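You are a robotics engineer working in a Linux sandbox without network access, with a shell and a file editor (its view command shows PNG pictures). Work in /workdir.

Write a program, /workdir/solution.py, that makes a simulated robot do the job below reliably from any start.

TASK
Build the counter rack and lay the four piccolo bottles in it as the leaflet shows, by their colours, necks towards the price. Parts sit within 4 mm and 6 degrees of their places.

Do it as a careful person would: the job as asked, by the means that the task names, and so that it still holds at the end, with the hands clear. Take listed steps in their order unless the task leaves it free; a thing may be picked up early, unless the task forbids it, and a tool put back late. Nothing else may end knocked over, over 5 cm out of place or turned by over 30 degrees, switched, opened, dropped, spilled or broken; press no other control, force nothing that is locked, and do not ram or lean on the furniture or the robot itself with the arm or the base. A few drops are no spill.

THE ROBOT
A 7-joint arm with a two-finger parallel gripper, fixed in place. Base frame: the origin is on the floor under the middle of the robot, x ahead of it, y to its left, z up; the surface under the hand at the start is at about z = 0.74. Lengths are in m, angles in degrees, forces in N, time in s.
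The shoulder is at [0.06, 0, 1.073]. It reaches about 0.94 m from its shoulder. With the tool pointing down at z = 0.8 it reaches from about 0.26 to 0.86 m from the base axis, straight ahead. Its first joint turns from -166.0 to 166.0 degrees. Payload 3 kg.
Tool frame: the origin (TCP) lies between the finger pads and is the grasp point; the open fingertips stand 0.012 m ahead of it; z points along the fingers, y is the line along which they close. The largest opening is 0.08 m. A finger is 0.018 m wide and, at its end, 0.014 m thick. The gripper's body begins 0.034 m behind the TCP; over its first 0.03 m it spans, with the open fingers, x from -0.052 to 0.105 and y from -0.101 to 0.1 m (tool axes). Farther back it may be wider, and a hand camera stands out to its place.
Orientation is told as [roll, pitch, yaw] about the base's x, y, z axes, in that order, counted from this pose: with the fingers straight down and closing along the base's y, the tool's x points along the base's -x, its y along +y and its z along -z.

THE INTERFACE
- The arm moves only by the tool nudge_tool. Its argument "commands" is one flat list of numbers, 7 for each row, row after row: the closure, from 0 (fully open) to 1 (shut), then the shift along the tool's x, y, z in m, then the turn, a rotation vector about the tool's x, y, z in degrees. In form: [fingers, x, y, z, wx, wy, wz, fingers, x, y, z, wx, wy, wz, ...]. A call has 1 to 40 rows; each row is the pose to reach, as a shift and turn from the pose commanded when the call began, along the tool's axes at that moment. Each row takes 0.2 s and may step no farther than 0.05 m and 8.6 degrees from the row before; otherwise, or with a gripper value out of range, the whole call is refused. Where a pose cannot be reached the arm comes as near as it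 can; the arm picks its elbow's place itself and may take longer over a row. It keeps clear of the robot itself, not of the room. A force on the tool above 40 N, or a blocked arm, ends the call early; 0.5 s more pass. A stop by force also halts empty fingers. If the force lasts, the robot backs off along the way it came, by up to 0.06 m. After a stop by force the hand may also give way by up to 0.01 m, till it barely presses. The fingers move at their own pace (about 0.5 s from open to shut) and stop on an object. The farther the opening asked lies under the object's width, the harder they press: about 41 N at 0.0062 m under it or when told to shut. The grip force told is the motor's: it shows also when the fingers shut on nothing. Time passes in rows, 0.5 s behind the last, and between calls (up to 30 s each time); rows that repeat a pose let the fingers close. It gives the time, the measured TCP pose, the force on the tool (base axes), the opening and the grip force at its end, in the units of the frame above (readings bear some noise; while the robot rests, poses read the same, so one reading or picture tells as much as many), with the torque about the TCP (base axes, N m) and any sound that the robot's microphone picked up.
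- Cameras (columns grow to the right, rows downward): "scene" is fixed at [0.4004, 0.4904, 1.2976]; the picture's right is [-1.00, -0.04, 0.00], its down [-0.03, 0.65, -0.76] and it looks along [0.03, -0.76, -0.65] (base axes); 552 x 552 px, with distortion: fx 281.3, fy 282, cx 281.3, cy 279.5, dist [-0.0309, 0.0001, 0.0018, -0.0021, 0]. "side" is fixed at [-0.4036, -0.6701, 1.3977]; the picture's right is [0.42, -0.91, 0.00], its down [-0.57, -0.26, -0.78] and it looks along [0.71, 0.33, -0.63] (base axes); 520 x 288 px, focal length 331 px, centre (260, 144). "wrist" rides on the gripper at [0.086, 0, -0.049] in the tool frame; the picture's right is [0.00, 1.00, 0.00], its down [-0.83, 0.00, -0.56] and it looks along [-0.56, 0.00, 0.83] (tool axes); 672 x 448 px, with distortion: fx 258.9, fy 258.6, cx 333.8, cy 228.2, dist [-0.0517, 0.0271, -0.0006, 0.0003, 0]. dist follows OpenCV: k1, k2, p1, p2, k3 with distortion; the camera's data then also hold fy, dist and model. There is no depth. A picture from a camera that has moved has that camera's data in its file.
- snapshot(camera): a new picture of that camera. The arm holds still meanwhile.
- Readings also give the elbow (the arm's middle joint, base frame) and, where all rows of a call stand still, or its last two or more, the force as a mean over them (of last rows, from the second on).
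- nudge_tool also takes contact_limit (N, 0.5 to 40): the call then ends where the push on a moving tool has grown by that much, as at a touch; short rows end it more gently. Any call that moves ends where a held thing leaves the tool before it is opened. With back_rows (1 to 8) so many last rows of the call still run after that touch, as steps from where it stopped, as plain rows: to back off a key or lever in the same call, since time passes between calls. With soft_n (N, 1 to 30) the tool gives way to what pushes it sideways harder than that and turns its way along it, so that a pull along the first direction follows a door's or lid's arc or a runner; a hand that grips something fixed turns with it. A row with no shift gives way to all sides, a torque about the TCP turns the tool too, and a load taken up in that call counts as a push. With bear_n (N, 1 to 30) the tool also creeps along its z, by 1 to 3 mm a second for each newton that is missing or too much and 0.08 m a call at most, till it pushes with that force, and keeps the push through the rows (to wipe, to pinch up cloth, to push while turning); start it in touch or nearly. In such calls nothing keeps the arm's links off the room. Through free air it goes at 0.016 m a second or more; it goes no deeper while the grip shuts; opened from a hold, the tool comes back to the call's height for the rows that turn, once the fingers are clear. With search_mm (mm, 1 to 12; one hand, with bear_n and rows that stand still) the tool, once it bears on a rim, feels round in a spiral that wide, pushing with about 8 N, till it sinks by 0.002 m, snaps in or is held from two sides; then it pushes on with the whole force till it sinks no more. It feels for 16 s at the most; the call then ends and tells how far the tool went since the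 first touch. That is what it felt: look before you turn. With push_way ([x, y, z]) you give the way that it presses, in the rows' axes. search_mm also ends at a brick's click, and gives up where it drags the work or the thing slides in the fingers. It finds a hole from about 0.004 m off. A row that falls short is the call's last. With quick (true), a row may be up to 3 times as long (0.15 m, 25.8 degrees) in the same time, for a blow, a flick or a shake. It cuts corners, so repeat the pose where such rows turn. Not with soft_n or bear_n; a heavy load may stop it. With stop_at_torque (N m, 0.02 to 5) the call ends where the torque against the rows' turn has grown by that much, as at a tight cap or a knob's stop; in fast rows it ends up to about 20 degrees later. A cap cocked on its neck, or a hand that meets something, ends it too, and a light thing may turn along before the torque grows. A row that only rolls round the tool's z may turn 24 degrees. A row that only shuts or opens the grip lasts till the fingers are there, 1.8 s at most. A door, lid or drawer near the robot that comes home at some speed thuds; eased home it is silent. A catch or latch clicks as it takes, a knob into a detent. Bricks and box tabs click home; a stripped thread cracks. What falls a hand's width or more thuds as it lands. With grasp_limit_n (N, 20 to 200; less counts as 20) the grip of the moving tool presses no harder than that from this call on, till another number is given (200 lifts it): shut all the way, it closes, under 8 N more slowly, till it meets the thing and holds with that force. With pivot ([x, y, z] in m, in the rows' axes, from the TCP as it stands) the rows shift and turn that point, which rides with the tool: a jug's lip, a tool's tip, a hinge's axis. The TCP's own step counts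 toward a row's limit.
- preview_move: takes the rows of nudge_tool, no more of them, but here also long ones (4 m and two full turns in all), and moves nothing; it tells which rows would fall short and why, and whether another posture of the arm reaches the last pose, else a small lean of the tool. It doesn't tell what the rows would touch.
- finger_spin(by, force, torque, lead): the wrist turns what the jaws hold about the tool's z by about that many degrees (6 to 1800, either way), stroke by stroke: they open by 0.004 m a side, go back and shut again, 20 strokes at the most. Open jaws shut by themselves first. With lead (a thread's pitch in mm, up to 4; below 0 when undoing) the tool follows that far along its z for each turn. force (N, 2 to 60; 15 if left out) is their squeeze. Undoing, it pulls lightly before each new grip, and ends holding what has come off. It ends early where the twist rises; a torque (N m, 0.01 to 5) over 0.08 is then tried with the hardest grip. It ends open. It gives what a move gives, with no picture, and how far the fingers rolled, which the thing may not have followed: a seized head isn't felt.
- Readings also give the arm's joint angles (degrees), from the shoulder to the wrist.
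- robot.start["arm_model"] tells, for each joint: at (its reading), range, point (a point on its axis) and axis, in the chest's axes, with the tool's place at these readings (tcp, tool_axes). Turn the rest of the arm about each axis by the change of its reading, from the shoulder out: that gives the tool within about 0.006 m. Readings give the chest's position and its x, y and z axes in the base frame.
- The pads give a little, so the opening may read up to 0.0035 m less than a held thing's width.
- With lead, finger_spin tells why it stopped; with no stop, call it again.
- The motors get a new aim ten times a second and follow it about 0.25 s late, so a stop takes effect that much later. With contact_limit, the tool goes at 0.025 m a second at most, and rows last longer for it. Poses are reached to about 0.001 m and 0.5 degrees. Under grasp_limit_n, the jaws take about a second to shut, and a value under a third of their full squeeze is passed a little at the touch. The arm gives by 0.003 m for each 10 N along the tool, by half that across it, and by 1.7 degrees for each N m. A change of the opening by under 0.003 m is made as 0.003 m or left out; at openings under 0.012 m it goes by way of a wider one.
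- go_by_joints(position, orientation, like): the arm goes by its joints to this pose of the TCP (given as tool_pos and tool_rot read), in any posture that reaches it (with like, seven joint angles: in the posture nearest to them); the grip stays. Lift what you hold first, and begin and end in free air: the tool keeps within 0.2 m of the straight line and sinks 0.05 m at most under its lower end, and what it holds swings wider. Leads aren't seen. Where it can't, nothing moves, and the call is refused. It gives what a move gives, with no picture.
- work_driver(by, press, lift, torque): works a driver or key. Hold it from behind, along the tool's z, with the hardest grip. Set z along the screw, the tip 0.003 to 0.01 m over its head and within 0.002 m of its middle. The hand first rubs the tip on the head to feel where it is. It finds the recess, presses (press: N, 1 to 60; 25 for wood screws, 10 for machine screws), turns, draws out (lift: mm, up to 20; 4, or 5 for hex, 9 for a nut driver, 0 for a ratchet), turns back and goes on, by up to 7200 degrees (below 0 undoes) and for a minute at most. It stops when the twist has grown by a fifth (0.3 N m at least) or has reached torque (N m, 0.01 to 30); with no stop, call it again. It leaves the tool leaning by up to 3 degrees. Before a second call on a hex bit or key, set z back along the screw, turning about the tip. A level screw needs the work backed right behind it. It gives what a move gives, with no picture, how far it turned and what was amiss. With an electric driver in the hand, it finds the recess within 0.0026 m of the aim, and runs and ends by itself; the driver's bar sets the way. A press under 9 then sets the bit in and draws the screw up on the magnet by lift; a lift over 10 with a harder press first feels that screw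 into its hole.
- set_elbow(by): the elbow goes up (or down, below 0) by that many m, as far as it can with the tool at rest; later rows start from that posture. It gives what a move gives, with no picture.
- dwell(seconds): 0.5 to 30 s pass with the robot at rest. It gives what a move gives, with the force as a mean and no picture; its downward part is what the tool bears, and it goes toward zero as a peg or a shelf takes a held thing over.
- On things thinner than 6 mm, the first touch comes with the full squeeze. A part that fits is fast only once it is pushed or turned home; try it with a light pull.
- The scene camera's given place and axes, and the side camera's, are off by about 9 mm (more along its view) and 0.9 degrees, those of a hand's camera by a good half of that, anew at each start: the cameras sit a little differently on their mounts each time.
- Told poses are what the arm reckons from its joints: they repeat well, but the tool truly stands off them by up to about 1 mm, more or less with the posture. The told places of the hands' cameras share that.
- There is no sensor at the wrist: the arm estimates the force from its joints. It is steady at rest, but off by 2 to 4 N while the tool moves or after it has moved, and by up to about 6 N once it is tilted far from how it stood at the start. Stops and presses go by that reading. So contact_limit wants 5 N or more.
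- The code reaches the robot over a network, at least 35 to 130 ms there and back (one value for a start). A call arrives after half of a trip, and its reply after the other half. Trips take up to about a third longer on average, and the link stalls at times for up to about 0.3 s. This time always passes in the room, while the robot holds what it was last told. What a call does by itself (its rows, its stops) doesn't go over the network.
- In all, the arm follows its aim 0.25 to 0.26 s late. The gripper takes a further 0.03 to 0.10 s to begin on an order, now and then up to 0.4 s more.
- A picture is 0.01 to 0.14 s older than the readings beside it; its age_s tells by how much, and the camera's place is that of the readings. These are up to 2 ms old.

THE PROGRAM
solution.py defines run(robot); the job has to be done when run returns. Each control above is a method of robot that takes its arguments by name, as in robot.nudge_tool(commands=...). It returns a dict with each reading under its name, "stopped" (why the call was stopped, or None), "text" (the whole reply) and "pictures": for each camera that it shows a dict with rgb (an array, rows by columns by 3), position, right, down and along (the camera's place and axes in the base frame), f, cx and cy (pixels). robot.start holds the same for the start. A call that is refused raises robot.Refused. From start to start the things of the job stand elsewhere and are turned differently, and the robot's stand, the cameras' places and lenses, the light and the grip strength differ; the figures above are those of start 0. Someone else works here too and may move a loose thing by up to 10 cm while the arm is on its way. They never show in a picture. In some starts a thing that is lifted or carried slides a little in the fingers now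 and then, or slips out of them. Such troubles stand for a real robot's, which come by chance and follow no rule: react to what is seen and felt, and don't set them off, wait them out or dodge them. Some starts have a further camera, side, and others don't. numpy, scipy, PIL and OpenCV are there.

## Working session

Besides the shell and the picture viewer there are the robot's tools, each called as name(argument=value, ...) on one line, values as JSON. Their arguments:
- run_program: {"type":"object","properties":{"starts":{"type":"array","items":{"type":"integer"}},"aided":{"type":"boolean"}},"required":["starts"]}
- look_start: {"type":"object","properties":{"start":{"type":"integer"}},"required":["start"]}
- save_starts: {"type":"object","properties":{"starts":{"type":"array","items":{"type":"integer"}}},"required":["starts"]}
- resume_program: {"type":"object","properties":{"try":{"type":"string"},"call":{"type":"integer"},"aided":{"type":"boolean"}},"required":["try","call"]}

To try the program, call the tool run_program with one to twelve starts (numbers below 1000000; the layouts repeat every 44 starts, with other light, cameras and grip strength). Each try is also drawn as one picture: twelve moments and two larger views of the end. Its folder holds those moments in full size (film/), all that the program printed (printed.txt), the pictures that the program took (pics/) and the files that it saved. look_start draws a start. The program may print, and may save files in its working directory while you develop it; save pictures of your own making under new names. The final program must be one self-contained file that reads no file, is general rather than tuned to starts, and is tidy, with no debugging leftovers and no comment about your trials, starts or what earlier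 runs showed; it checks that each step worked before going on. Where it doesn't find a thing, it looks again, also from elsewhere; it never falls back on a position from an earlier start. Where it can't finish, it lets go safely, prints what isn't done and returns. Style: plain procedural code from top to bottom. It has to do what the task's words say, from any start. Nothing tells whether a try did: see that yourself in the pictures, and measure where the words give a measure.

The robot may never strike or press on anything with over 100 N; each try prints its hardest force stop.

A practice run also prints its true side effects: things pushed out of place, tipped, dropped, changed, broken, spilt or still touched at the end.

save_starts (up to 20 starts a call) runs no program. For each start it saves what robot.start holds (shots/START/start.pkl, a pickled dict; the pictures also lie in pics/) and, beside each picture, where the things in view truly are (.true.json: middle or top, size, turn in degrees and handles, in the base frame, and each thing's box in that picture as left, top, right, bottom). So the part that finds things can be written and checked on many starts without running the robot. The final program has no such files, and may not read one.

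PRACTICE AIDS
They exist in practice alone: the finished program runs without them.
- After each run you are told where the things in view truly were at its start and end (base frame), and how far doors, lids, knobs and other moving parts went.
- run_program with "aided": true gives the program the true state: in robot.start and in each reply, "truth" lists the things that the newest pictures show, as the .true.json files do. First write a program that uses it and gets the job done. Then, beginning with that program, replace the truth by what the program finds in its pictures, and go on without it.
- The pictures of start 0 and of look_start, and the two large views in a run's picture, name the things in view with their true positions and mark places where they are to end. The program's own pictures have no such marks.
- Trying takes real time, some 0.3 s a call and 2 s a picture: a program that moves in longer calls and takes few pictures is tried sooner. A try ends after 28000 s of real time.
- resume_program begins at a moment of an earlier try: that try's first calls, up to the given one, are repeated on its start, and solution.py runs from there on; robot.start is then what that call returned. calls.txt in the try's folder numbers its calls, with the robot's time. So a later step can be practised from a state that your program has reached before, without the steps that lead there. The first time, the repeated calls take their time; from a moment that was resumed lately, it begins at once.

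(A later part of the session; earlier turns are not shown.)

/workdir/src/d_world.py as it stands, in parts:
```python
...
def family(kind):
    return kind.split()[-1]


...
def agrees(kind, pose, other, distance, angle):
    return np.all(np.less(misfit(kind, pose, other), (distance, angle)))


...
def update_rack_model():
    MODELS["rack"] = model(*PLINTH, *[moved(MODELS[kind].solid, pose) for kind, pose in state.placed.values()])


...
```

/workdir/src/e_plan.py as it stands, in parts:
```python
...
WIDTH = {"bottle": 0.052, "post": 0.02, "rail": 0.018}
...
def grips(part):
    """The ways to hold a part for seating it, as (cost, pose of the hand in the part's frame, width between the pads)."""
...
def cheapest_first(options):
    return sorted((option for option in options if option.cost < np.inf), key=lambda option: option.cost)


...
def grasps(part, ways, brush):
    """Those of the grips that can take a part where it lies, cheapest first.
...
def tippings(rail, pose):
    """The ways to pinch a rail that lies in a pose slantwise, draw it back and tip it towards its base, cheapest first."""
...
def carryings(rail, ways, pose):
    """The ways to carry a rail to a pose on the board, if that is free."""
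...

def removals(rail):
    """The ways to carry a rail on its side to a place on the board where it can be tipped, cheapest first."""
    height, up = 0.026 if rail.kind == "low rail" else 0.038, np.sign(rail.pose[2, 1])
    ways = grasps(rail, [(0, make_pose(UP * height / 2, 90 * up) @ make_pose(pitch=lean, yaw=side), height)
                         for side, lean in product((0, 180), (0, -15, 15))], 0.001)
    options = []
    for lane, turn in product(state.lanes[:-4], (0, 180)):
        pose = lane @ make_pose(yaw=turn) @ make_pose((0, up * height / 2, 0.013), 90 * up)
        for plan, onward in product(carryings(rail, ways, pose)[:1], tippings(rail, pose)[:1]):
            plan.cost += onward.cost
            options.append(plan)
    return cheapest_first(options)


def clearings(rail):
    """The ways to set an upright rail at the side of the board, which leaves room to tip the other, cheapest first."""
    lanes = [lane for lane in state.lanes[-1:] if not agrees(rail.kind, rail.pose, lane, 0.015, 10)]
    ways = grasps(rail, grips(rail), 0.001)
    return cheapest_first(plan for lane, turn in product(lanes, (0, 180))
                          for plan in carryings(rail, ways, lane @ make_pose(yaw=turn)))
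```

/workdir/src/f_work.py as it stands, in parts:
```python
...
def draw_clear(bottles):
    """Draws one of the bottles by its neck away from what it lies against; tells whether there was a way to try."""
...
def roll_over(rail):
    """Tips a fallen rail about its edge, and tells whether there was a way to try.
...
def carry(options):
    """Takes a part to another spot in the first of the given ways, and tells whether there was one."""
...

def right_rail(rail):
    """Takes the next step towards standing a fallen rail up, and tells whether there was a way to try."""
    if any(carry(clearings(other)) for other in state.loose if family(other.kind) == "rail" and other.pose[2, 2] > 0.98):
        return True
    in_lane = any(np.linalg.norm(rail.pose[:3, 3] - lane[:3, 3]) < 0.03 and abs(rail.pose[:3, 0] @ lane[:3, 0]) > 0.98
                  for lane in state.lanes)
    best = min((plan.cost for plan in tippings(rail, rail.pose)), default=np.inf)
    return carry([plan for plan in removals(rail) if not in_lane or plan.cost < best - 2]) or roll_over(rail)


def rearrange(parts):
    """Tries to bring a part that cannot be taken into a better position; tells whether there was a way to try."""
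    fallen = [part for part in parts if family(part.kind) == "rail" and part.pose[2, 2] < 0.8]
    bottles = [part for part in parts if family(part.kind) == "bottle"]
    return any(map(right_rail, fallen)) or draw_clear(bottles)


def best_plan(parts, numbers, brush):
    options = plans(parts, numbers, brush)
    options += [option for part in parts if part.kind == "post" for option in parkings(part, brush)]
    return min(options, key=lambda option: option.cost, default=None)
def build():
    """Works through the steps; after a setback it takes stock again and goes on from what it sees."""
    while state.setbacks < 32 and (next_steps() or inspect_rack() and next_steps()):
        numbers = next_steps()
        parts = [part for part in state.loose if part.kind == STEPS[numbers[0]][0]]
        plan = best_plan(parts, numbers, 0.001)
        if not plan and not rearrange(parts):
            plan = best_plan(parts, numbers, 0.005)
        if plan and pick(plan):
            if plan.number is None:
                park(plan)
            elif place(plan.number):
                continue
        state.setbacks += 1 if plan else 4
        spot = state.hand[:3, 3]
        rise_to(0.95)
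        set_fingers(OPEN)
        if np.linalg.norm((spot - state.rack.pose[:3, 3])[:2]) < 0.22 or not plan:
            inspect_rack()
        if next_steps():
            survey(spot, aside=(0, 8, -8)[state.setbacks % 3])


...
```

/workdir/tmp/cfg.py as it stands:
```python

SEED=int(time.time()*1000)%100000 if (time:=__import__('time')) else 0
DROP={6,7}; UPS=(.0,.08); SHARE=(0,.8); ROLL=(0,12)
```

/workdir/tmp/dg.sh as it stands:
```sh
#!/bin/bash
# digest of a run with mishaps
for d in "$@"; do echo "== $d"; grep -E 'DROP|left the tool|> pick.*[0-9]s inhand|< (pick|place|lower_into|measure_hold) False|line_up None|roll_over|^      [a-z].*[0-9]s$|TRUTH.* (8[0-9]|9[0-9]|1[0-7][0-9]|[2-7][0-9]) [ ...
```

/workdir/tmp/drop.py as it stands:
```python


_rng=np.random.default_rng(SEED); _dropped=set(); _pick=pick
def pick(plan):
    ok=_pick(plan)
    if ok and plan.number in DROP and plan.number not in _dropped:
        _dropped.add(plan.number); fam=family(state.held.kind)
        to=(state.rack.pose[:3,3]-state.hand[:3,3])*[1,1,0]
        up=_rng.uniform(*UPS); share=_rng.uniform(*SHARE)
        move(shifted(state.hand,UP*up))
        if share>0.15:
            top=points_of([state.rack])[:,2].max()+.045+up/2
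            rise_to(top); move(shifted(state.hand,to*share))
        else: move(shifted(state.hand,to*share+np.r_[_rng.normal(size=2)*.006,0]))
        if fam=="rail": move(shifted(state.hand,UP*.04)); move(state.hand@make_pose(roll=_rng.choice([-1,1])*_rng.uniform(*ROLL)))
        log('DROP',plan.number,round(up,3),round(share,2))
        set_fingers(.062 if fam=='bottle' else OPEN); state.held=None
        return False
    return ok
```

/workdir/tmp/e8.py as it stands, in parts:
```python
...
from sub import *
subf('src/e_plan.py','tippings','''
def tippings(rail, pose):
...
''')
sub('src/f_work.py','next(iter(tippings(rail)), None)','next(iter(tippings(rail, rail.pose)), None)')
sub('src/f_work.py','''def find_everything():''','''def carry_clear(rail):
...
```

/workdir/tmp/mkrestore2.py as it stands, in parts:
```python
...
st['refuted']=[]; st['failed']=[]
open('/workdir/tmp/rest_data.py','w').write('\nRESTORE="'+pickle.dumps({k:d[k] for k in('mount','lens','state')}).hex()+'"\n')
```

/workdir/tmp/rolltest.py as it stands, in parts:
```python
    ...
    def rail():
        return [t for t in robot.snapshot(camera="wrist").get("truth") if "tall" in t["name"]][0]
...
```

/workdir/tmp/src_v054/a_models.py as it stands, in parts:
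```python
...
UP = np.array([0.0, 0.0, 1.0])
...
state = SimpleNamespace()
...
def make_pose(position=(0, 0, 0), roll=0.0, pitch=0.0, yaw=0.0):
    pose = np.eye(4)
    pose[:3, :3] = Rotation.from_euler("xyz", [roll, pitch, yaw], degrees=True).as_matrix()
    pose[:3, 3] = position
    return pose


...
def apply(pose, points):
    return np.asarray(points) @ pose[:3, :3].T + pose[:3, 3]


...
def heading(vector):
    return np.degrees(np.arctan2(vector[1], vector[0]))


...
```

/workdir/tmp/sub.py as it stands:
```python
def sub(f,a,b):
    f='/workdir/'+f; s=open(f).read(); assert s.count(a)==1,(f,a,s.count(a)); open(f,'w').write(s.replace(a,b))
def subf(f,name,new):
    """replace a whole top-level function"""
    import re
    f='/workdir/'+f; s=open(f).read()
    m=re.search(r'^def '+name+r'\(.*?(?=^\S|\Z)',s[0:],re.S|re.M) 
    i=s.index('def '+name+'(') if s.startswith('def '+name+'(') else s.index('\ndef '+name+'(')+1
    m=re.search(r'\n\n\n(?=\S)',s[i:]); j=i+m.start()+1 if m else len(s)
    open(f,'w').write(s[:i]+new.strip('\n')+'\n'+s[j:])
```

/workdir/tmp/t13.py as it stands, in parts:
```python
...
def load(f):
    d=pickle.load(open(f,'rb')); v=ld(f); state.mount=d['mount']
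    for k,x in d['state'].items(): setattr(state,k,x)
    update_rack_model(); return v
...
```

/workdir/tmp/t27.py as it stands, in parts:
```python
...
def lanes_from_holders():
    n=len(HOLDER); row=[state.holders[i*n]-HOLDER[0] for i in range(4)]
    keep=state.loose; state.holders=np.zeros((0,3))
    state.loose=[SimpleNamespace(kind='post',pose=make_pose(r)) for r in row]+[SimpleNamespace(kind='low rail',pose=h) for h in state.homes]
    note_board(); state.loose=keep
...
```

```bash
cd /workdir; sed -i 's/if ok and plan.number in DROP/if ok and getattr(plan,"number",None) in DROP/' tmp/drop.py; N=22 tmp/dg.sh runs/056_start198 runs/056_start200 runs/056_start204 runs/056_start199 runs/056_start205; for s in 198 200 204; do grep -A200 -m1 DROP runs/056_start$s/log.txt | grep -E "pic [0-9]|< survey" | head -12 | tr '\n' ' '; echo; done
```

```text
== runs/056_start198
 > find_rack [-45, 0, 45 ..7]
 < find_rack True 
  < lower_into False 
  > put_back
   < lower_into False 
  < put_back None 
 < place False 
 DROP 6 0.002 0.71
      post(276.7 -268.8 809.8 | -2.8 -8.3 0.5) m+0.10/177s
      low rail(316.7 -377.3 802.4 | 177.6 -2.4 101.0) m-0.03/560s
 < best_plan None  
      post(297.2 -381.0 809.3 | 3.1 8.6 -170.7) m+0.09/176s
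      post(275.5 -268.2 808.0 | -2.2 -7.7 -0.0) m+0.09/164s
      low rail(315.5 -376.9 802.5 | 177.5 -2.5 101.2) m-0.04/204s
 < best_plan None  
      low rail(320.5 -375.6 780.2 | -10.7 -1.4 101.0) m+0.11/399s
      post(275.7 -268.8 810.0 | 174.1 3.7 103.6) m+0.08/161s
      post(294.8 -384.5 807.1 | 178.1 8.3 117.9) m-0.01/143s
 < best_plan None  
      low rail(320.3 -375.8 779.5 | -10.6 -1.4 101.1) m+0.12/208s
      post(294.5 -382.6 812.7 | -5.4 -5.8 0.4) m-0.00/147s
 < best_plan None  
== runs/056_start200
 > find_rack [45, 0, -45 ..7]
 < find_rack True 
 DROP 6 0.012 0.29
 DROP 7 0.044 0.75
  TRUTH rack post [0.531, 0.373, 0.759] 130.0 111 68
  TRUTH tall cradle rail [0.482, 0.347, 0.795] -39.0 92 311
      tall rail(470.1 334.9 789.2 | 83.3 -24.8 140.6) m+0.02/441s
      post(529.8 373.8 758.8 | 110.6 -0.5 101.7) m-0.08/153s
 < best_plan None  
      post(529.3 373.3 758.8 | 110.6 -0.5 101.6) m+0.09/49s
      tall rail(469.1 333.4 789.3 | 83.7 -25.0 140.7) m+0.08/167s
 < best_plan None  
      post(529.7 373.5 758.7 | 110.6 -0.5 101.4) m+0.07/50s
      tall rail(469.5 333.4 789.5 | 84.2 -25.2 140.7) m+0.04/172s
 < best_plan None  
      tall rail(469.4 333.1 789.8 | 84.7 -25.3 140.7) m+0.07/171s
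      post(529.8 373.4 758.7 | 110.7 -0.5 101.4) m+0.06/50s
 < best_plan None  
      post(529.4 372.9 758.7 | 110.7 -0.5 101.2) m+0.06/50s
      tall rail(469.2 332.5 790.2 | 85.3 -25.3 140.7) m+0.06/171s
 < best_plan None  
      tall rail(469.2 333.1 790.3 | 85.9 -25.4 140.6) m+0.07/170s
== runs/056_start204
 > find_rack [0, -45, 45 ..7]
 < find_rack True 
 DROP 6 0.024 0.47
      post(671.8 -32.1 810.2 | -0.9 11.3 -0.4) m+0.03/150s
      low rail(635.4 -102.2 775.8 | 8.5 -13.7 78.7) m+0.01/600s
 < best_plan None  
      low rail(636.0 -101.0 775.2 | 8.8 -13.4 78.6) m+0.08/219s
      post(676.6 -26.3 812.1 | 11.5 2.1 0.6) m-0.05/101s
 < best_plan None  
      low rail(636.3 -100.7 775.3 | 8.5 -13.6 78.7) m+0.04/248s
      post(676.6 -26.3 812.1 | 11.5 2.1 0.6) m-0.05/101s
 < best_plan None  
      low rail(636.5 -100.6 775.3 | 8.3 -13.5 78.7) m+0.04/245s
      post(676.6 -26.3 812.1 | 11.5 2.1 0.6) m-0.05/101s
 < best_plan None  
      low rail(636.7 -100.8 775.1 | 8.3 -13.6 78.7) m+0.04/247s
      post(676.6 -26.3 812.1 | 11.5 2.1 0.6) m-0.05/101s
 < best_plan None  
      low rail(636.4 -100.6 775.0 | 8.3 -13.6 78.8) m+0.04/248s
      post(676.6 -26.3 812.1 | 11.5 2.1 0.6) m-0.05/101s
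 < best_plan None  
      low rail(636.4 -100.4 775.1 | 8.1 -13.7 78.8) m+0.03/245s
== runs/056_start199
 > find_rack [0, 45, -45 ..7]
 < find_rack True 
      post(748.3 196.8 797.9 | -0.1 -0.8 -0.2) m+0.08/113s
 > pick plan 0.4 #2 o0.036000000000000004 post(748.3 196.8 797.9 | -0.1 -0.8 -0.2) m+0.08/113s inhand(0.0 0.0 17.0 | -180.0 -
 < place False 
      low rail(620.4 200.9 748.5 | 1.2 0.1 132.9) m-0.01/354s
 > pick plan -1.1 #6 o0.036 low rail(620.4 200.9 748.5 | 1.2 0.1 132.9) m-0.01/354s inhand(-0.0 0.0 17.0 | 180.0 0.0 -0.0)
 DROP 6 0.004 0.61
  TRUTH low cradle rail [0.505, 0.356, 0.798] -56.0 71 193
      low rail(493.3 349.3 795.4 | 80.0 -20.3 124.4) m+0.08/447s
 < best_plan None  
== runs/056_start205
 > find_rack [-45, 0, 45 ..7]
 < find_rack True 
      post(592.8 -206.4 798.0 | 0.4 -0.1 137.8) m+0.09/104s
 > pick plan -1.7 #2 o0.036000000000000004 post(592.8 -206.4 798.0 | 0.4 -0.1 137.8) m+0.09/104s inhand(-0.0 -0.0 17.0 | -180
 < place False 
 DROP 6 0.04 0.6
  TRUTH low cradle rail [0.515, -0.106, 0.777] -79.0 170 177
      low rail(514.9 -108.5 788.6 | 176.6 -9.7 100.4) m-0.00/482s
 < best_plan None  
  [285] pic 60   [287] pic 61   [290] pic 62   [292] pic 63   [294] pic 64  < survey None cpu20.0    [297] pic 65   [299] pic 66   [302] pic 67   [304] pic 68   [306] pic 69   [309] pic 70 
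  [211] pic 48  < survey None cpu0.8    [214] pic 49   [220] pic 50   [223] pic 51    [226] pic 52    [230] pic 53   [238] pic 54   [242] pic 55   [248] pic 56   [251] pic 57   [261] pic 58 
  [206] pic 47   [208] pic 48   [211] pic 49   [213] pic 50   [215] pic 51  < survey None cpu11.7    [218] pic 52   [220] pic 53   [223] pic 54   [225] pic 55   [227] pic 56  < survey None cpu3.5  
```

```bash
cd /workdir; export OMP_NUM_THREADS=1; cat > tmp/ed1.py <<'E'
import sys; sys.path.insert(0,'/workdir/tmp')
from sub import *
subf('src/e_plan.py','removals','''
def removals(rail):
    """The ways to carry a fallen rail to a lane of the board where it can be tipped, cheapest first."""
    half, roll = 0.013 if rail.kind == "low rail" else 0.019, 90 * round(heading(rail.pose[2, :0:-1]) / 90)
    width, height = (2 * half, 0.013) if abs(roll) == 90 else (WIDTH["rail"], half)
    ways = grasps(rail, [(0, make_pose(UP * half, 180 - roll) @ make_pose(pitch=lean, yaw=side), width)
                         for side, lean in product((0, 180), (0, -15, 15))], 0.001)
    options = []
    for lane, turn in product(state.lanes[:-4], (0, 180)):
        pose = lane @ make_pose(UP * height, roll, yaw=turn) @ make_pose(-UP * half)
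        for plan, onward in product(carryings(rail, ways, pose)[:1], tippings(rail, pose)[:1]):
            plan.cost += onward.cost
            options.append(plan)
    return cheapest_first(options)
''')
subf('src/e_plan.py','clearings','''
def clearings(rail, lanes):
    """The ways to set an upright rail out of the way in one of the lanes, if it is not there yet, cheapest first."""
    if any(agrees(rail.kind, rail.pose, lane, 0.015, 10) for lane in lanes):
        return []
    ways = grasps(rail, grips(rail), 0.001)
    return cheapest_first(plan for lane, turn in product(lanes, (0, 180))
                          for plan in carryings(rail, ways, lane @ make_pose(yaw=turn)))
''')
subf('src/f_work.py','right_rail','''
def right_rail(rail):
    """Tips a fallen rail, or first carries it to where that goes better; tells whether there was a way to try."""
    in_lane = any(np.linalg.norm(rail.pose[:2, 3] - lane[:2, 3]) < 0.025 and abs(rail.pose[:3, 0] @ lane[:3, 0]) > 0.98
                  for lane in state.lanes)
    here = min((plan.cost for plan in tippings(rail, rail.pose) if in_lane), default=np.inf)
    return carry([plan for plan in removals(rail) if plan.cost < here - 2]) or roll_over(rail)
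''')
subf('src/f_work.py','rearrange','''
def rearrange(parts):
    """Tries to make room for parts that cannot be taken or seated, or to right one; tells whether there was a way to try."""
    rails = [part for part in state.loose if family(part.kind) == "rail"]
    fallen = [rail for rail in rails if rail.pose[2, 2] < 0.8]
    upright = [rail for rail in rails if rail.pose[2, 2] >= 0.8 and (fallen or rail.stray)]
    return (draw_clear([part for part in parts if family(part.kind) == "bottle"])
            or any(carry(clearings(rail, state.lanes[-1:] if fallen else state.lanes)) for rail in upright)
            or any(map(right_rail, fallen)))
''')
sub('src/f_work.py','state.setbacks < 32','state.setbacks < 40')
E
python tmp/ed1.py; ./build.sh; cat > tmp/t28.py <<'E'
import sys; sys.path.insert(0,'tmp')
from t27 import *
for f in sys.argv[1:]:
  d=pickle.load(open(f,'rb')); state.mount,state.lens=d['mount'],d['lens']
  for k,x in d['state'].items(): setattr(state,k,x)
  update_rack_model()
  if 'homes' in d['state']: lanes_from_holders()
  print(f,[(p.kind,p.stray) for p in state.loose if 'rail' in p.kind])
  rails=[p for p in state.loose if 'rail' in p.kind]; fallen=[p for p in rails if p.pose[2,2]<.8]
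  for p in rails:
    if p.pose[2,2]>=.8 and (fallen or p.stray):
        o=clearings(p,state.lanes[-1:] if fallen else state.lanes); print('  clear',p.kind,len(o),[(round(x.cost,1),apply(np.linalg.inv(state.lanes[0]),x.home[:3,3])) for x in o[:2]])
        if o: p.pose=o[0].home
  for p in fallen:
        t=time.time(); o=removals(p); print(' ',p.kind,p.pose[:3,3],len(o),round(time.time()-t,1),[(x.turn,x.back,round(x.cost,1)) for x in tippings(p,p.pose)[:2]])
        for x in o[:3]: y=tippings(p,x.home)[0]; print('     ',round(x.cost,1),apply(np.linalg.inv(state.lanes[0]),x.home[:3,3]),round(x.opening,3),y.turn,y.back,round(y.cost,1),round(y.way@state.lanes[0][:3,1]))
E
python tmp/t28.py runs/052_start194/052.pkl runs/052_start197/050.pkl runs/056_start198/100.pkl runs/056_start200/080.pkl runs/056_start204/060.pkl runs/056_start205/063.pkl runs/056_start199/060.pkl runs/056_start201/066.pkl runs/056_start202/070.pkl
```

```text
1433 solution.py
runs/052_start194/052.pkl [('low rail', True), ('tall rail', False)]
  clear tall rail 120 [(np.float64(1.5), array([ 0.  , -0.18,  0.  ])), (np.float64(1.8), array([ 0.  , -0.18,  0.  ]))]
  low rail [ 0.568 -0.01   0.785] 0 4.8 [(48, 0, np.float64(-45.3)), (43, 0, np.float64(-40.8))]
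runs/052_start197/050.pkl [('tall rail', False), ('low rail', True)]
  clear tall rail 120 [(np.float64(1.5), array([ 0.  , -0.18,  0.  ])), (np.float64(1.9), array([ 0.  , -0.18,  0.  ]))]
  low rail [0.718 0.195 0.764] 0 5.7 [(53, 0, np.float64(-49.3)), (48, 0, np.float64(-44.8))]
runs/056_start198/100.pkl [('tall rail', False), ('low rail', True)]
  clear low rail 48 [(np.float64(8.0), array([-0.  , -0.06,  0.  ])), (np.float64(8.0), array([-0.   , -0.045,  0.   ]))]
runs/056_start200/080.pkl [('tall rail', True)]
  tall rail [0.469 0.333 0.79 ] 0 2.8 []
runs/056_start204/060.pkl [('tall rail', False), ('low rail', True)]
  clear low rail 308 [(np.float64(3.2), array([-0.   , -0.075,  0.   ])), (np.float64(3.3), array([ 0.  , -0.06,  0.  ]))]
runs/056_start205/063.pkl [('tall rail', False), ('low rail', True)]
  clear tall rail 116 [(np.float64(1.5), array([0.  , 0.18, 0.  ])), (np.float64(1.9), array([0.  , 0.18, 0.  ]))]
  low rail [ 0.515 -0.108  0.789] 0 2.5 [(48, 0, np.float64(-37.3)), (43, 0, np.float64(-33.6))]
runs/056_start199/060.pkl [('low rail', True), ('tall rail', False)]
  clear tall rail 116 [(np.float64(1.6), array([-0.  ,  0.18,  0.  ])), (np.float64(2.0), array([-0.  ,  0.18,  0.  ]))]
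  low rail [0.493 0.349 0.795] 0 5.9 []
runs/056_start201/066.pkl [('tall rail', True)]
  tall rail [0.564 0.257 0.767] 0 3.6 [(48, 0, np.float64(-45.9)), (43, 0, np.float64(-41.4))]
runs/056_start202/070.pkl [('tall rail', True)]
  tall rail [0.532 0.283 0.766] 0 5.0 [(43, 0, np.float64(-41.5)), (38, 0, np.float64(-37.0))]
```

```bash
cd /workdir; export OMP_NUM_THREADS=1; python - <<'E'
import sys; sys.path.insert(0,'/workdir/tmp')
from sub import *
sub('src/e_plan.py','''    half, roll = 0.013 if rail.kind == "low rail" else 0.019, 90 * round(heading(rail.pose[2, :0:-1]) / 90)
''','''    half = 0.013 if rail.kind == "low rail" else 0.019
    roll = 90 * round(np.degrees(np.arctan2(rail.pose[2, 1], rail.pose[2, 2])) / 90)
''')
E
python tmp/t28.py runs/052_start194/052.pkl runs/052_start197/050.pkl runs/056_start200/080.pkl runs/056_start205/063.pkl runs/056_start199/060.pkl runs/056_start201/066.pkl runs/056_start202/070.pkl | sed 's/np.float64//g'
```

```text
runs/052_start194/052.pkl [('low rail', True), ('tall rail', False)]
  clear tall rail 120 [((1.5), array([ 0.  , -0.18,  0.  ])), ((1.8), array([ 0.  , -0.18,  0.  ]))]
  low rail [ 0.568 -0.01   0.785] 14 2.3 [(48, 0, (-45.3)), (43, 0, (-40.8))]
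      -45.8 [-0.    -0.028  0.013] 0.044 53 0.02 -49.1 -1
      -45.8 [ 0.    -0.013  0.013] 0.044 53 0 -49.6 -1
      -42.5 [ 0.    -0.043  0.013] 0.044 53 0.02 -45.7 -1
runs/052_start197/050.pkl [('tall rail', False), ('low rail', True)]
  clear tall rail 120 [((1.5), array([ 0.  , -0.18,  0.  ])), ((1.9), array([ 0.  , -0.18,  0.  ]))]
  low rail [0.718 0.195 0.764] 14 2.9 [(53, 0, (-49.3)), (48, 0, (-44.8))]
      -42.9 [ 0.    -0.028  0.013] 0.044 53 0.02 -49.1 -1
      -42.0 [ 0.    -0.013  0.013] 0.044 53 0 -48.7 -1
      -39.4 [ 0.    -0.043  0.013] 0.044 53 0.02 -45.6 -1
runs/056_start200/080.pkl [('tall rail', True)]
  tall rail [0.469 0.333 0.79 ] 18 1.4 []
      -43.3 [ 0.    -0.101  0.013] 0.056 53 0 -51.4 1
      -42.6 [ 0.    -0.139  0.013] 0.056 53 0 -51.4 -1
      -42.6 [ 0.    -0.124  0.013] 0.056 53 0 -51.4 -1
runs/056_start205/063.pkl [('tall rail', False), ('low rail', True)]
  clear tall rail 116 [((1.5), array([0.  , 0.18, 0.  ])), ((1.9), array([0.  , 0.18, 0.  ]))]
  low rail [ 0.515 -0.108  0.789] 0 4.6 [(48, 0, (-37.3)), (43, 0, (-33.6))]
runs/056_start199/060.pkl [('low rail', True), ('tall rail', False)]
  clear tall rail 116 [((1.6), array([-0.  ,  0.18,  0.  ])), ((2.0), array([-0.  ,  0.18,  0.  ]))]
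  low rail [0.493 0.349 0.795] 0 2.9 []
runs/056_start201/066.pkl [('tall rail', True)]
  tall rail [0.564 0.257 0.767] 18 1.9 [(48, 0, (-45.9)), (43, 0, (-41.4))]
      -49.0 [ 0.    -0.139  0.013] 0.056 53 0 -51.2 -1
      -49.0 [ 0.    -0.124  0.013] 0.056 53 0 -51.1 -1
      -49.0 [ 0.    -0.109  0.013] 0.056 53 0 -51.1 -1
runs/056_start202/070.pkl [('tall rail', True)]
  tall rail [0.532 0.283 0.766] 18 2.5 [(43, 0, (-41.5)), (38, 0, (-37.0))]
      -48.8 [0.    0.139 0.013] 0.056 53 0 -51.0 1
      -48.8 [0.    0.124 0.013] 0.056 53 0 -51.0 1
      -48.8 [0.    0.109 0.013] 0.056 53 0 -51.0 1
```

```bash
cd /workdir; export OMP_NUM_THREADS=1; python - <<'E'
import sys; sys.path.insert(0,'/workdir/tmp')
from sub import *
sub('src/e_plan.py','''    half = 0.013 if rail.kind == "low rail" else 0.019
''','''    half, hump = (0.013, 0.07) if rail.kind == "low rail" else (0.019, 0.058)
''')
sub('src/e_plan.py','''    ways = grasps(rail, [(0, make_pose(UP * half, 180 - roll) @ make_pose(pitch=lean, yaw=side), width)
                         for side, lean in product((0, 180), (0, -15, 15))], 0.001)
''','''    holds = [(abs(along) * 40, make_pose((along, 0, half), 180 - roll) @ make_pose(pitch=lean, yaw=side), width)
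             for along, side, lean in product((0, -hump, hump), (0, 180), (0, -15, 15))]
    ways = grasps(rail, holds, 0.001)[:12]
''')
E
python tmp/t28.py runs/052_start194/052.pkl runs/056_start200/080.pkl runs/056_start205/063.pkl runs/056_start199/060.pkl | sed 's/np.float64//g'; ./build.sh tmp/devhook.py tmp/cfg.py tmp/drop.py
```

```text
runs/052_start194/052.pkl [('low rail', True), ('tall rail', False)]
  clear tall rail 120 [((1.5), array([ 0.  , -0.18,  0.  ])), ((1.8), array([ 0.  , -0.18,  0.  ]))]
  low rail [ 0.568 -0.01   0.785] 14 2.5 [(48, 0, (-45.3)), (43, 0, (-40.8))]
      -45.8 [-0.    -0.028  0.013] 0.044 53 0.02 -49.1 -1
      -45.8 [ 0.    -0.013  0.013] 0.044 53 0 -49.6 -1
      -42.5 [ 0.    -0.043  0.013] 0.044 53 0.02 -45.7 -1
runs/056_start200/080.pkl [('tall rail', True)]
  tall rail [0.469 0.333 0.79 ] 18 1.5 []
      -44.4 [ 0.    -0.139  0.013] 0.056 53 0 -51.4 -1
      -44.3 [ 0.    -0.124  0.013] 0.056 53 0 -51.4 -1
      -44.3 [ 0.    -0.109  0.013] 0.056 53 0 -51.4 -1
runs/056_start205/063.pkl [('tall rail', False), ('low rail', True)]
  clear tall rail 116 [((1.5), array([0.  , 0.18, 0.  ])), ((1.9), array([0.  , 0.18, 0.  ]))]
  low rail [ 0.515 -0.108  0.789] 18 4.7 [(48, 0, (-37.3)), (43, 0, (-33.6))]
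      -44.4 [-0.     0.     0.026] 0.027 53 0 -50.9 1
      -44.2 [-0.     0.     0.026] 0.027 53 0 -50.9 1
      -44.0 [-0.     0.015  0.026] 0.036 53 0 -49.4 1
runs/056_start199/060.pkl [('low rail', True), ('tall rail', False)]
  clear tall rail 116 [((1.6), array([-0.  ,  0.18,  0.  ])), ((2.0), array([-0.  ,  0.18,  0.  ]))]
  low rail [0.493 0.349 0.795] 14 3.0 []
      -41.8 [0.    0.028 0.013] 0.044 53 0.02 -49.0 1
      -40.1 [0.    0.013 0.013] 0.044 53 0 -49.5 1
      -38.5 [-0.     0.002  0.013] 0.044 48 0 -45.4 -1
1531 solution.py
```

run_program(starts=[198,199,200,201,202,204,205,206], aided=true)

```text
start 198: the program ran to its end; ended at 1010 s after 442 calls; force stops 0; side effects: none; picture: runs/057_start198/film.png
truly, at the start (base frame, m): rack plinth middle [0.391, -0.307, 0.767], turned -169.0 degrees; rack post middle [0.27, -0.519, 0.798], turned -134.0 degrees; rack post middle [0.228, -0.561, 0.798], turned -134.0 degrees; rack post middle [0.186, -0.604, 0.798], turned -134.0 degrees; rack post middle [0.144, -0.647, 0.798], turned -134.0 degrees; low cradle rail middle [0.181, -0.538, 0.762], turned -139.0 degrees; tall cradle rail middle [0.079, -0.457, 0.768], turned -134.0 degrees; piccolo bottle middle [0.578, -0.054, 0.775], turned -46.0 degrees; piccolo bottle middle [0.527, -0.001, 0.775], turned -46.0 degrees; piccolo bottle middle [0.629, -0.108, 0.775], turned -46.0 degrees; piccolo bottle middle [0.68, -0.162, 0.775], turned -46.0 degrees; parts board middle [0.136, -0.513, 0.754], turned -134.0 degrees
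truly, at the end (base frame, m): rack plinth middle [0.391, -0.307, 0.767], turned -169.0 degrees; rack post middle [0.5, -0.344, 0.807], turned -71.0 degrees; rack post middle [0.478, -0.232, 0.807], turned -80.0 degrees; rack post middle [0.303, -0.381, 0.807], turned -75.0 degrees; rack post middle [0.21, -0.252, 0.75], turned -116.0 degrees; low cradle rail middle [0.402, -0.363, 0.849], turned 11.0 degrees; tall cradle rail middle [0.252, -0.345, 0.776], turned -120.0 degrees; piccolo bottle middle [0.431, -0.304, 0.796], turned -169.0 degrees; piccolo bottle middle [0.352, -0.318, 0.796], turned -169.0 degrees; piccolo bottle middle [0.629, -0.108, 0.775], turned -46.0 degrees; piccolo bottle middle [0.68, -0.162, 0.775], turned -46.0 degrees; parts board middle [0.136, -0.513, 0.754], turned -134.0 degrees; leaflet middle [0.532, -0.564, 0.873], turned -141.0 degrees
Not done: step 6, a post.
Not done: step 8, a tall rail.
Not done: step 9, a pink bottle.
Not done: step 10, a green bottle.
placed 6 pics 118 cpu 466 err 1 1 0 1 0 94 0 99 80 80

start 199: the program ran to its end; ended at 2074 s after 632 calls; force stops 0; side effects: none; picture: runs/057_start199/film.png
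truly, at the start (base frame, m): rack plinth middle [0.393, 0.432, 0.767], turned -115.0 degrees; rack post middle [0.625, 0.329, 0.798], turned -47.0 degrees; rack post middle [0.666, 0.285, 0.798], turned -47.0 degrees; rack post middle [0.707, 0.241, 0.798], turned -47.0 degrees; rack post middle [0.747, 0.197, 0.798], turned -47.0 degrees; low cradle rail middle [0.62, 0.202, 0.762], turned -47.0 degrees; tall cradle rail middle [0.554, 0.14, 0.768], turned -47.0 degrees; piccolo bottle middle [0.129, 0.65, 0.775], turned 45.0 degrees; piccolo bottle middle [0.076, 0.597, 0.775], turned 45.0 degrees; piccolo bottle middle [0.181, 0.702, 0.775], turned 45.0 degrees; piccolo bottle middle [0.234, 0.754, 0.775], turned 45.0 degrees; parts board middle [0.613, 0.195, 0.754], turned -47.0 degrees
truly, at the end (base frame, m): rack plinth middle [0.393, 0.432, 0.767], turned -115.0 degrees; rack post middle [0.486, 0.5, 0.807], turned 4.0 degrees; rack post middle [0.383, 0.547, 0.807], turned 9.0 degrees; rack post middle [0.3, 0.366, 0.807], turned -16.0 degrees; rack post middle [0.402, 0.318, 0.807], turned -13.0 degrees; low cradle rail middle [0.442, 0.411, 0.849], turned -115.0 degrees; tall cradle rail middle [0.482, 0.299, 0.808], turned -57.0 degrees; piccolo bottle middle [0.413, 0.468, 0.796], turned -115.0 degrees; piccolo bottle middle [0.38, 0.395, 0.796], turned -115.0 degrees; piccolo bottle middle [0.181, 0.702, 0.775], turned 45.0 degrees; piccolo bottle middle [0.234, 0.754, 0.775], turned 45.0 degrees; parts board middle [0.613, 0.195, 0.754], turned -47.0 degrees
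Not done: step 8, a tall rail.
Not done: step 9, a pink bottle.
Not done: step 10, a green bottle.
placed 7 pics 200 cpu 1124 err 2 1 2 1 1 1 4 99 80 80

start 200: the program ran to its end; ended at 830 s after 476 calls; force stops 1, the hardest at 40 N; side effects: none; picture: runs/057_start200/film.png
truly, at the start (base frame, m): rack plinth middle [0.392, 0.413, 0.767], turned -4.0 degrees; rack post middle [0.665, 0.262, 0.798], turned -41.0 degrees; rack post middle [0.71, 0.222, 0.798], turned -41.0 degrees; rack post middle [0.756, 0.183, 0.798], turned -41.0 degrees; rack post middle [0.801, 0.144, 0.798], turned -41.0 degrees; low cradle rail middle [0.674, 0.135, 0.762], turned -41.0 degrees; tall cradle rail middle [0.615, 0.067, 0.768], turned -41.0 degrees; piccolo bottle middle [0.156, 0.62, 0.775], turned 50.0 degrees; piccolo bottle middle [0.109, 0.564, 0.775], turned 50.0 degrees; piccolo bottle middle [0.204, 0.677, 0.775], turned 50.0 degrees; piccolo bottle middle [0.251, 0.734, 0.775], turned 50.0 degrees; parts board middle [0.181, 0.646, 0.747], turned -40.0 degrees
truly, at the end (base frame, m): rack plinth middle [0.392, 0.414, 0.767], turned -4.0 degrees; rack post middle [0.495, 0.464, 0.807], turned -23.0 degrees; rack post middle [0.296, 0.476, 0.807], turned -49.0 degrees; rack post middle [0.489, 0.351, 0.807], turned 6.0 degrees; rack post middle [0.289, 0.363, 0.807], turned 5.0 degrees; low cradle rail middle [0.396, 0.47, 0.849], turned 176.0 degrees; tall cradle rail middle [0.389, 0.357, 0.855], turned -4.0 degrees; piccolo bottle middle [0.352, 0.42, 0.796], turned -4.0 degrees; piccolo bottle middle [0.432, 0.416, 0.796], turned -4.0 degrees; piccolo bottle middle [0.353, 0.421, 0.876], turned -4.0 degrees;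 piccolo bottle middle [0.433, 0.414, 0.876], turned -4.0 degrees; leaflet middle [0.704, 0.553, 0.873], turned -48.0 degrees
placed 10 pics 109 cpu 118 err 1 1 2 1 1 1 1 1 1 1

start 201: the program ran to its end; ended at 592 s after 373 calls; force stops 0; side effects: none; picture: runs/057_start201/film.png
truly, at the start (base frame, m): rack plinth middle [0.399, 0.349, 0.767], turned 138.0 degrees; rack post middle [0.653, 0.251, 0.798], turned -52.0 degrees; rack post middle [0.69, 0.204, 0.798], turned -52.0 degrees; rack post middle [0.727, 0.156, 0.798], turned -52.0 degrees; rack post middle [0.764, 0.109, 0.798], turned -52.0 degrees; low cradle rail middle [0.638, 0.124, 0.762], turned -52.0 degrees; tall cradle rail middle [0.595, 0.086, 0.768], turned -43.0 degrees; piccolo bottle middle [0.148, 0.535, 0.775], turned 41.0 degrees; piccolo bottle middle [0.093, 0.486, 0.775], turned 41.0 degrees; piccolo bottle middle [0.204, 0.583, 0.775], turned 41.0 degrees; piccolo bottle middle [0.26, 0.632, 0.775], turned 41.0 degrees; parts board middle [0.177, 0.556, 0.747], turned -49.0 degrees; leaflet middle [0.682, 0.534, 0.873], turned -53.0 degrees
truly, at the end (base frame, m): rack plinth middle [0.399, 0.349, 0.767], turned 138.0 degrees; rack post middle [0.363, 0.458, 0.807], turned -27.0 degrees; rack post middle [0.512, 0.325, 0.807], turned -7.0 degrees; rack post middle [0.436, 0.24, 0.807], turned -92.0 degrees; rack post middle [0.287, 0.373, 0.807], turned 62.0 degrees; low cradle rail middle [0.362, 0.307, 0.849], turned 138.0 degrees; tall cradle rail middle [0.437, 0.392, 0.855], turned 138.0 degrees; piccolo bottle middle [0.426, 0.319, 0.796], turned 138.0 degrees; piccolo bottle middle [0.427, 0.32, 0.876], turned 138.0 degrees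; piccolo bottle middle [0.367, 0.372, 0.796], turned 138.0 degrees; piccolo bottle middle [0.367, 0.373, 0.876], turned 138.0 degrees; leaflet middle [0.682, 0.534, 0.873], turned -53.0 degrees; parts board middle [0.63, 0.118, 0.754], turned -52.0 degrees
placed 10 pics 84 cpu 72 err 0 1 1 1 1 0 1 1 1 0

start 202: the program ran to its end; ended at 890 s after 505 calls; force stops 1, the hardest at 40 N; side effects: none; picture: runs/057_start202/film.png
truly, at the start (base frame, m): rack plinth middle [0.438, 0.448, 0.767], turned 87.0 degrees; rack post middle [0.674, 0.361, 0.798], turned -47.0 degrees; rack post middle [0.715, 0.317, 0.798], turned -47.0 degrees; rack post middle [0.756, 0.274, 0.798], turned -47.0 degrees; rack post middle [0.797, 0.23, 0.798], turned -47.0 degrees; low cradle rail middle [0.67, 0.234, 0.762], turned -47.0 degrees; tall cradle rail middle [0.604, 0.172, 0.768], turned -47.0 degrees; piccolo bottle middle [0.156, 0.691, 0.775], turned 41.0 degrees; piccolo bottle middle [0.1, 0.642, 0.775], turned 41.0 degrees; piccolo bottle middle [0.211, 0.74, 0.775], turned 41.0 degrees; piccolo bottle middle [0.267, 0.788, 0.775], turned 41.0 degrees; parts board middle [0.184, 0.713, 0.747], turned -49.0 degrees
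truly, at the end (base frame, m): rack plinth middle [0.438, 0.448, 0.767], turned 87.0 degrees; rack post middle [0.5, 0.545, 0.807], turned 9.0 degrees; rack post middle [0.489, 0.345, 0.807], turned -22.0 degrees; rack post middle [0.387, 0.552, 0.807], turned 18.0 degrees; rack post middle [0.375, 0.352, 0.807], turned -23.0 degrees; low cradle rail middle [0.381, 0.452, 0.849], turned -93.0 degrees; tall cradle rail middle [0.495, 0.445, 0.855], turned 87.0 degrees; piccolo bottle middle [0.433, 0.409, 0.796], turned 87.0 degrees; piccolo bottle middle [0.435, 0.489, 0.796], turned 87.0 degrees; piccolo bottle middle [0.432, 0.409, 0.876], turned 87.0 degrees; piccolo bottle middle [0.437, 0.489, 0.876], turned 87.0 degrees; leaflet middle [0.695, 0.619, 0.873], turned -42.0 degrees; parts board middle [0.662, 0.227, 0.754], turned -47.0 degrees
placed 10 pics 117 cpu 133 err 1 1 1 1 1 0 1 0 1 1

start 204: the program ran to its end; ended at 1962 s after 559 calls; force stops 0; side effects: none; picture: runs/057_start204/film.png
truly, at the start (base frame, m): rack plinth middle [0.616, 0.072, 0.767], turned 145.0 degrees; rack post middle [0.701, -0.16, 0.798], turned -85.0 degrees; rack post middle [0.706, -0.22, 0.798], turned -85.0 degrees; rack post middle [0.71, -0.28, 0.798], turned -85.0 degrees; rack post middle [0.715, -0.339, 0.798], turned -85.0 degrees; low cradle rail middle [0.618, -0.257, 0.762], turned -85.0 degrees; tall cradle rail middle [0.507, -0.289, 0.768], turned -105.0 degrees; piccolo bottle middle [0.604, 0.407, 0.775], turned -1.0 degrees; piccolo bottle middle [0.53, 0.408, 0.775], turned -1.0 degrees; piccolo bottle middle [0.678, 0.406, 0.775], turned -1.0 degrees; piccolo bottle middle [0.752, 0.405, 0.775], turned -1.0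 degrees; parts board middle [0.608, -0.258, 0.754], turned -85.0 degrees
truly, at the end (base frame, m): rack plinth middle [0.616, 0.072, 0.767], turned 145.0 degrees; rack post middle [0.73, 0.061, 0.807], turned -47.0 degrees; rack post middle [0.666, -0.032, 0.807], turned -70.0 degrees; rack post middle [0.567, 0.176, 0.807], turned -37.0 degrees; rack post middle [0.503, 0.084, 0.807], turned -109.0 degrees; low cradle rail middle [0.639, -0.074, 0.797], turned -100.0 degrees; tall cradle rail middle [0.507, -0.289, 0.768], turned -105.0 degrees; piccolo bottle middle [0.647, 0.046, 0.796], turned 145.0 degrees; piccolo bottle middle [0.582, 0.093, 0.796], turned 145.0 degrees; piccolo bottle middle [0.678, 0.406, 0.775], turned -1.0 degrees; piccolo bottle middle [0.752, 0.405, 0.775], turned -1.0 degrees; parts board middle [0.608, -0.258, 0.754], turned -85.0 degrees
Not done: step 7, a low rail.
Not done: step 8, a tall rail.
Not done: step 9, a pink bottle.
Not done: step 10, a green bottle.
placed 6 pics 194 cpu 1193 err 1 2 1 2 1 0 99 99 80 80

start 205: the program ran to its end; ended at 1610 s after 661 calls; force stops 1, the hardest at 40 N; side effects: none; picture: runs/057_start205/film.png
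truly, at the start (base frame, m): rack plinth middle [0.483, 0.04, 0.767], turned -164.0 degrees; rack post middle [0.593, -0.206, 0.798], turned -99.0 degrees; rack post middle [0.584, -0.265, 0.798], turned -99.0 degrees; rack post middle [0.575, -0.325, 0.798], turned -99.0 degrees; rack post middle [0.565, -0.384, 0.798], turned -99.0 degrees; low cradle rail middle [0.49, -0.281, 0.762], turned -99.0 degrees; tall cradle rail middle [0.393, -0.251, 0.768], turned -93.0 degrees; piccolo bottle middle [0.443, 0.425, 0.775], turned -5.0 degrees; piccolo bottle middle [0.369, 0.431, 0.775], turned -5.0 degrees; piccolo bottle middle [0.517, 0.419, 0.775], turned -5.0 degrees; piccolo bottle middle [0.59, 0.413, 0.775], turned -5.0 degrees; parts board middle [0.481, -0.28, 0.754], turned -99.0 degrees
truly, at the end (base frame, m): rack plinth middle [0.483, 0.04, 0.767], turned -164.0 degrees; rack post middle [0.595, 0.014, 0.807], turned -107.0 degrees; rack post middle [0.563, 0.122, 0.807], turned -39.0 degrees; rack post middle [0.403, -0.042, 0.807], turned -66.0 degrees; rack post middle [0.372, 0.067, 0.807], turned -58.0 degrees; low cradle rail middle [0.499, -0.014, 0.849], turned -164.0 degrees; tall cradle rail middle [0.348, -0.262, 0.768], turned 83.0 degrees; piccolo bottle middle [0.443, 0.425, 0.775], turned -5.0 degrees; piccolo bottle middle [0.369, 0.431, 0.775], turned -5.0 degrees; piccolo bottle middle [0.446, 0.025, 0.796], turned -164.0 degrees; piccolo bottle middle [0.523, 0.048, 0.796], turned -164.0 degrees; parts board middle [0.48, -0.28, 0.754], turned -99.0 degrees
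Not done: step 3, a post.
Not done: step 8, a tall rail.
Not done: step 9, a pink bottle.
Not done: step 10, a green bottle.
placed 6 pics 160 cpu 652 err 1 0 1 1 1 1 1 99 80 80

start 206: the program ran to its end; ended at 612 s after 363 calls; force stops 0; side effects: none; picture: runs/057_start206/film.png
truly, at the start (base frame, m): rack plinth middle [0.384, 0.375, 0.767], turned -146.0 degrees; rack post middle [0.625, 0.271, 0.798], turned -50.0 degrees; rack post middle [0.663, 0.225, 0.798], turned -50.0 degrees; rack post middle [0.702, 0.179, 0.798], turned -50.0 degrees; rack post middle [0.741, 0.133, 0.798], turned -50.0 degrees; low cradle rail middle [0.614, 0.144, 0.762], turned -50.0 degrees; tall cradle rail middle [0.545, 0.086, 0.768], turned -50.0 degrees; piccolo bottle middle [0.125, 0.545, 0.775], turned 49.0 degrees; piccolo bottle middle [0.077, 0.489, 0.775], turned 49.0 degrees; piccolo bottle middle [0.174, 0.601, 0.775], turned 49.0 degrees; piccolo bottle middle [0.222, 0.657, 0.775], turned 49.0 degrees; parts board middle [0.606, 0.138, 0.754], turned -50.0 degrees
truly, at the end (base frame, m): rack plinth middle [0.384, 0.375, 0.767], turned -146.0 degrees; rack post middle [0.435, 0.478, 0.807], turned 3.0 degrees; rack post middle [0.499, 0.383, 0.807], turned -7.0 degrees; rack post middle [0.269, 0.368, 0.807], turned -2.0 degrees; rack post middle [0.333, 0.273, 0.807], turned -28.0 degrees; low cradle rail middle [0.415, 0.328, 0.849], turned 34.0 degrees; tall cradle rail middle [0.353, 0.423, 0.855], turned 34.0 degrees; piccolo bottle middle [0.352, 0.351, 0.876], turned -147.0 degrees; piccolo bottle middle [0.42, 0.394, 0.876], turned -147.0 degrees; piccolo bottle middle [0.353, 0.35, 0.796], turned -146.0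 degrees; piccolo bottle middle [0.419, 0.395, 0.796], turned -146.0 degrees; leaflet middle [0.56, 0.656, 0.873], turned -37.0 degrees; parts board middle [0.606, 0.138, 0.754], turned -50.0 degrees
placed 10 pics 82 cpu 98 err 1 1 1 1 0 2 1 1 1 2
```

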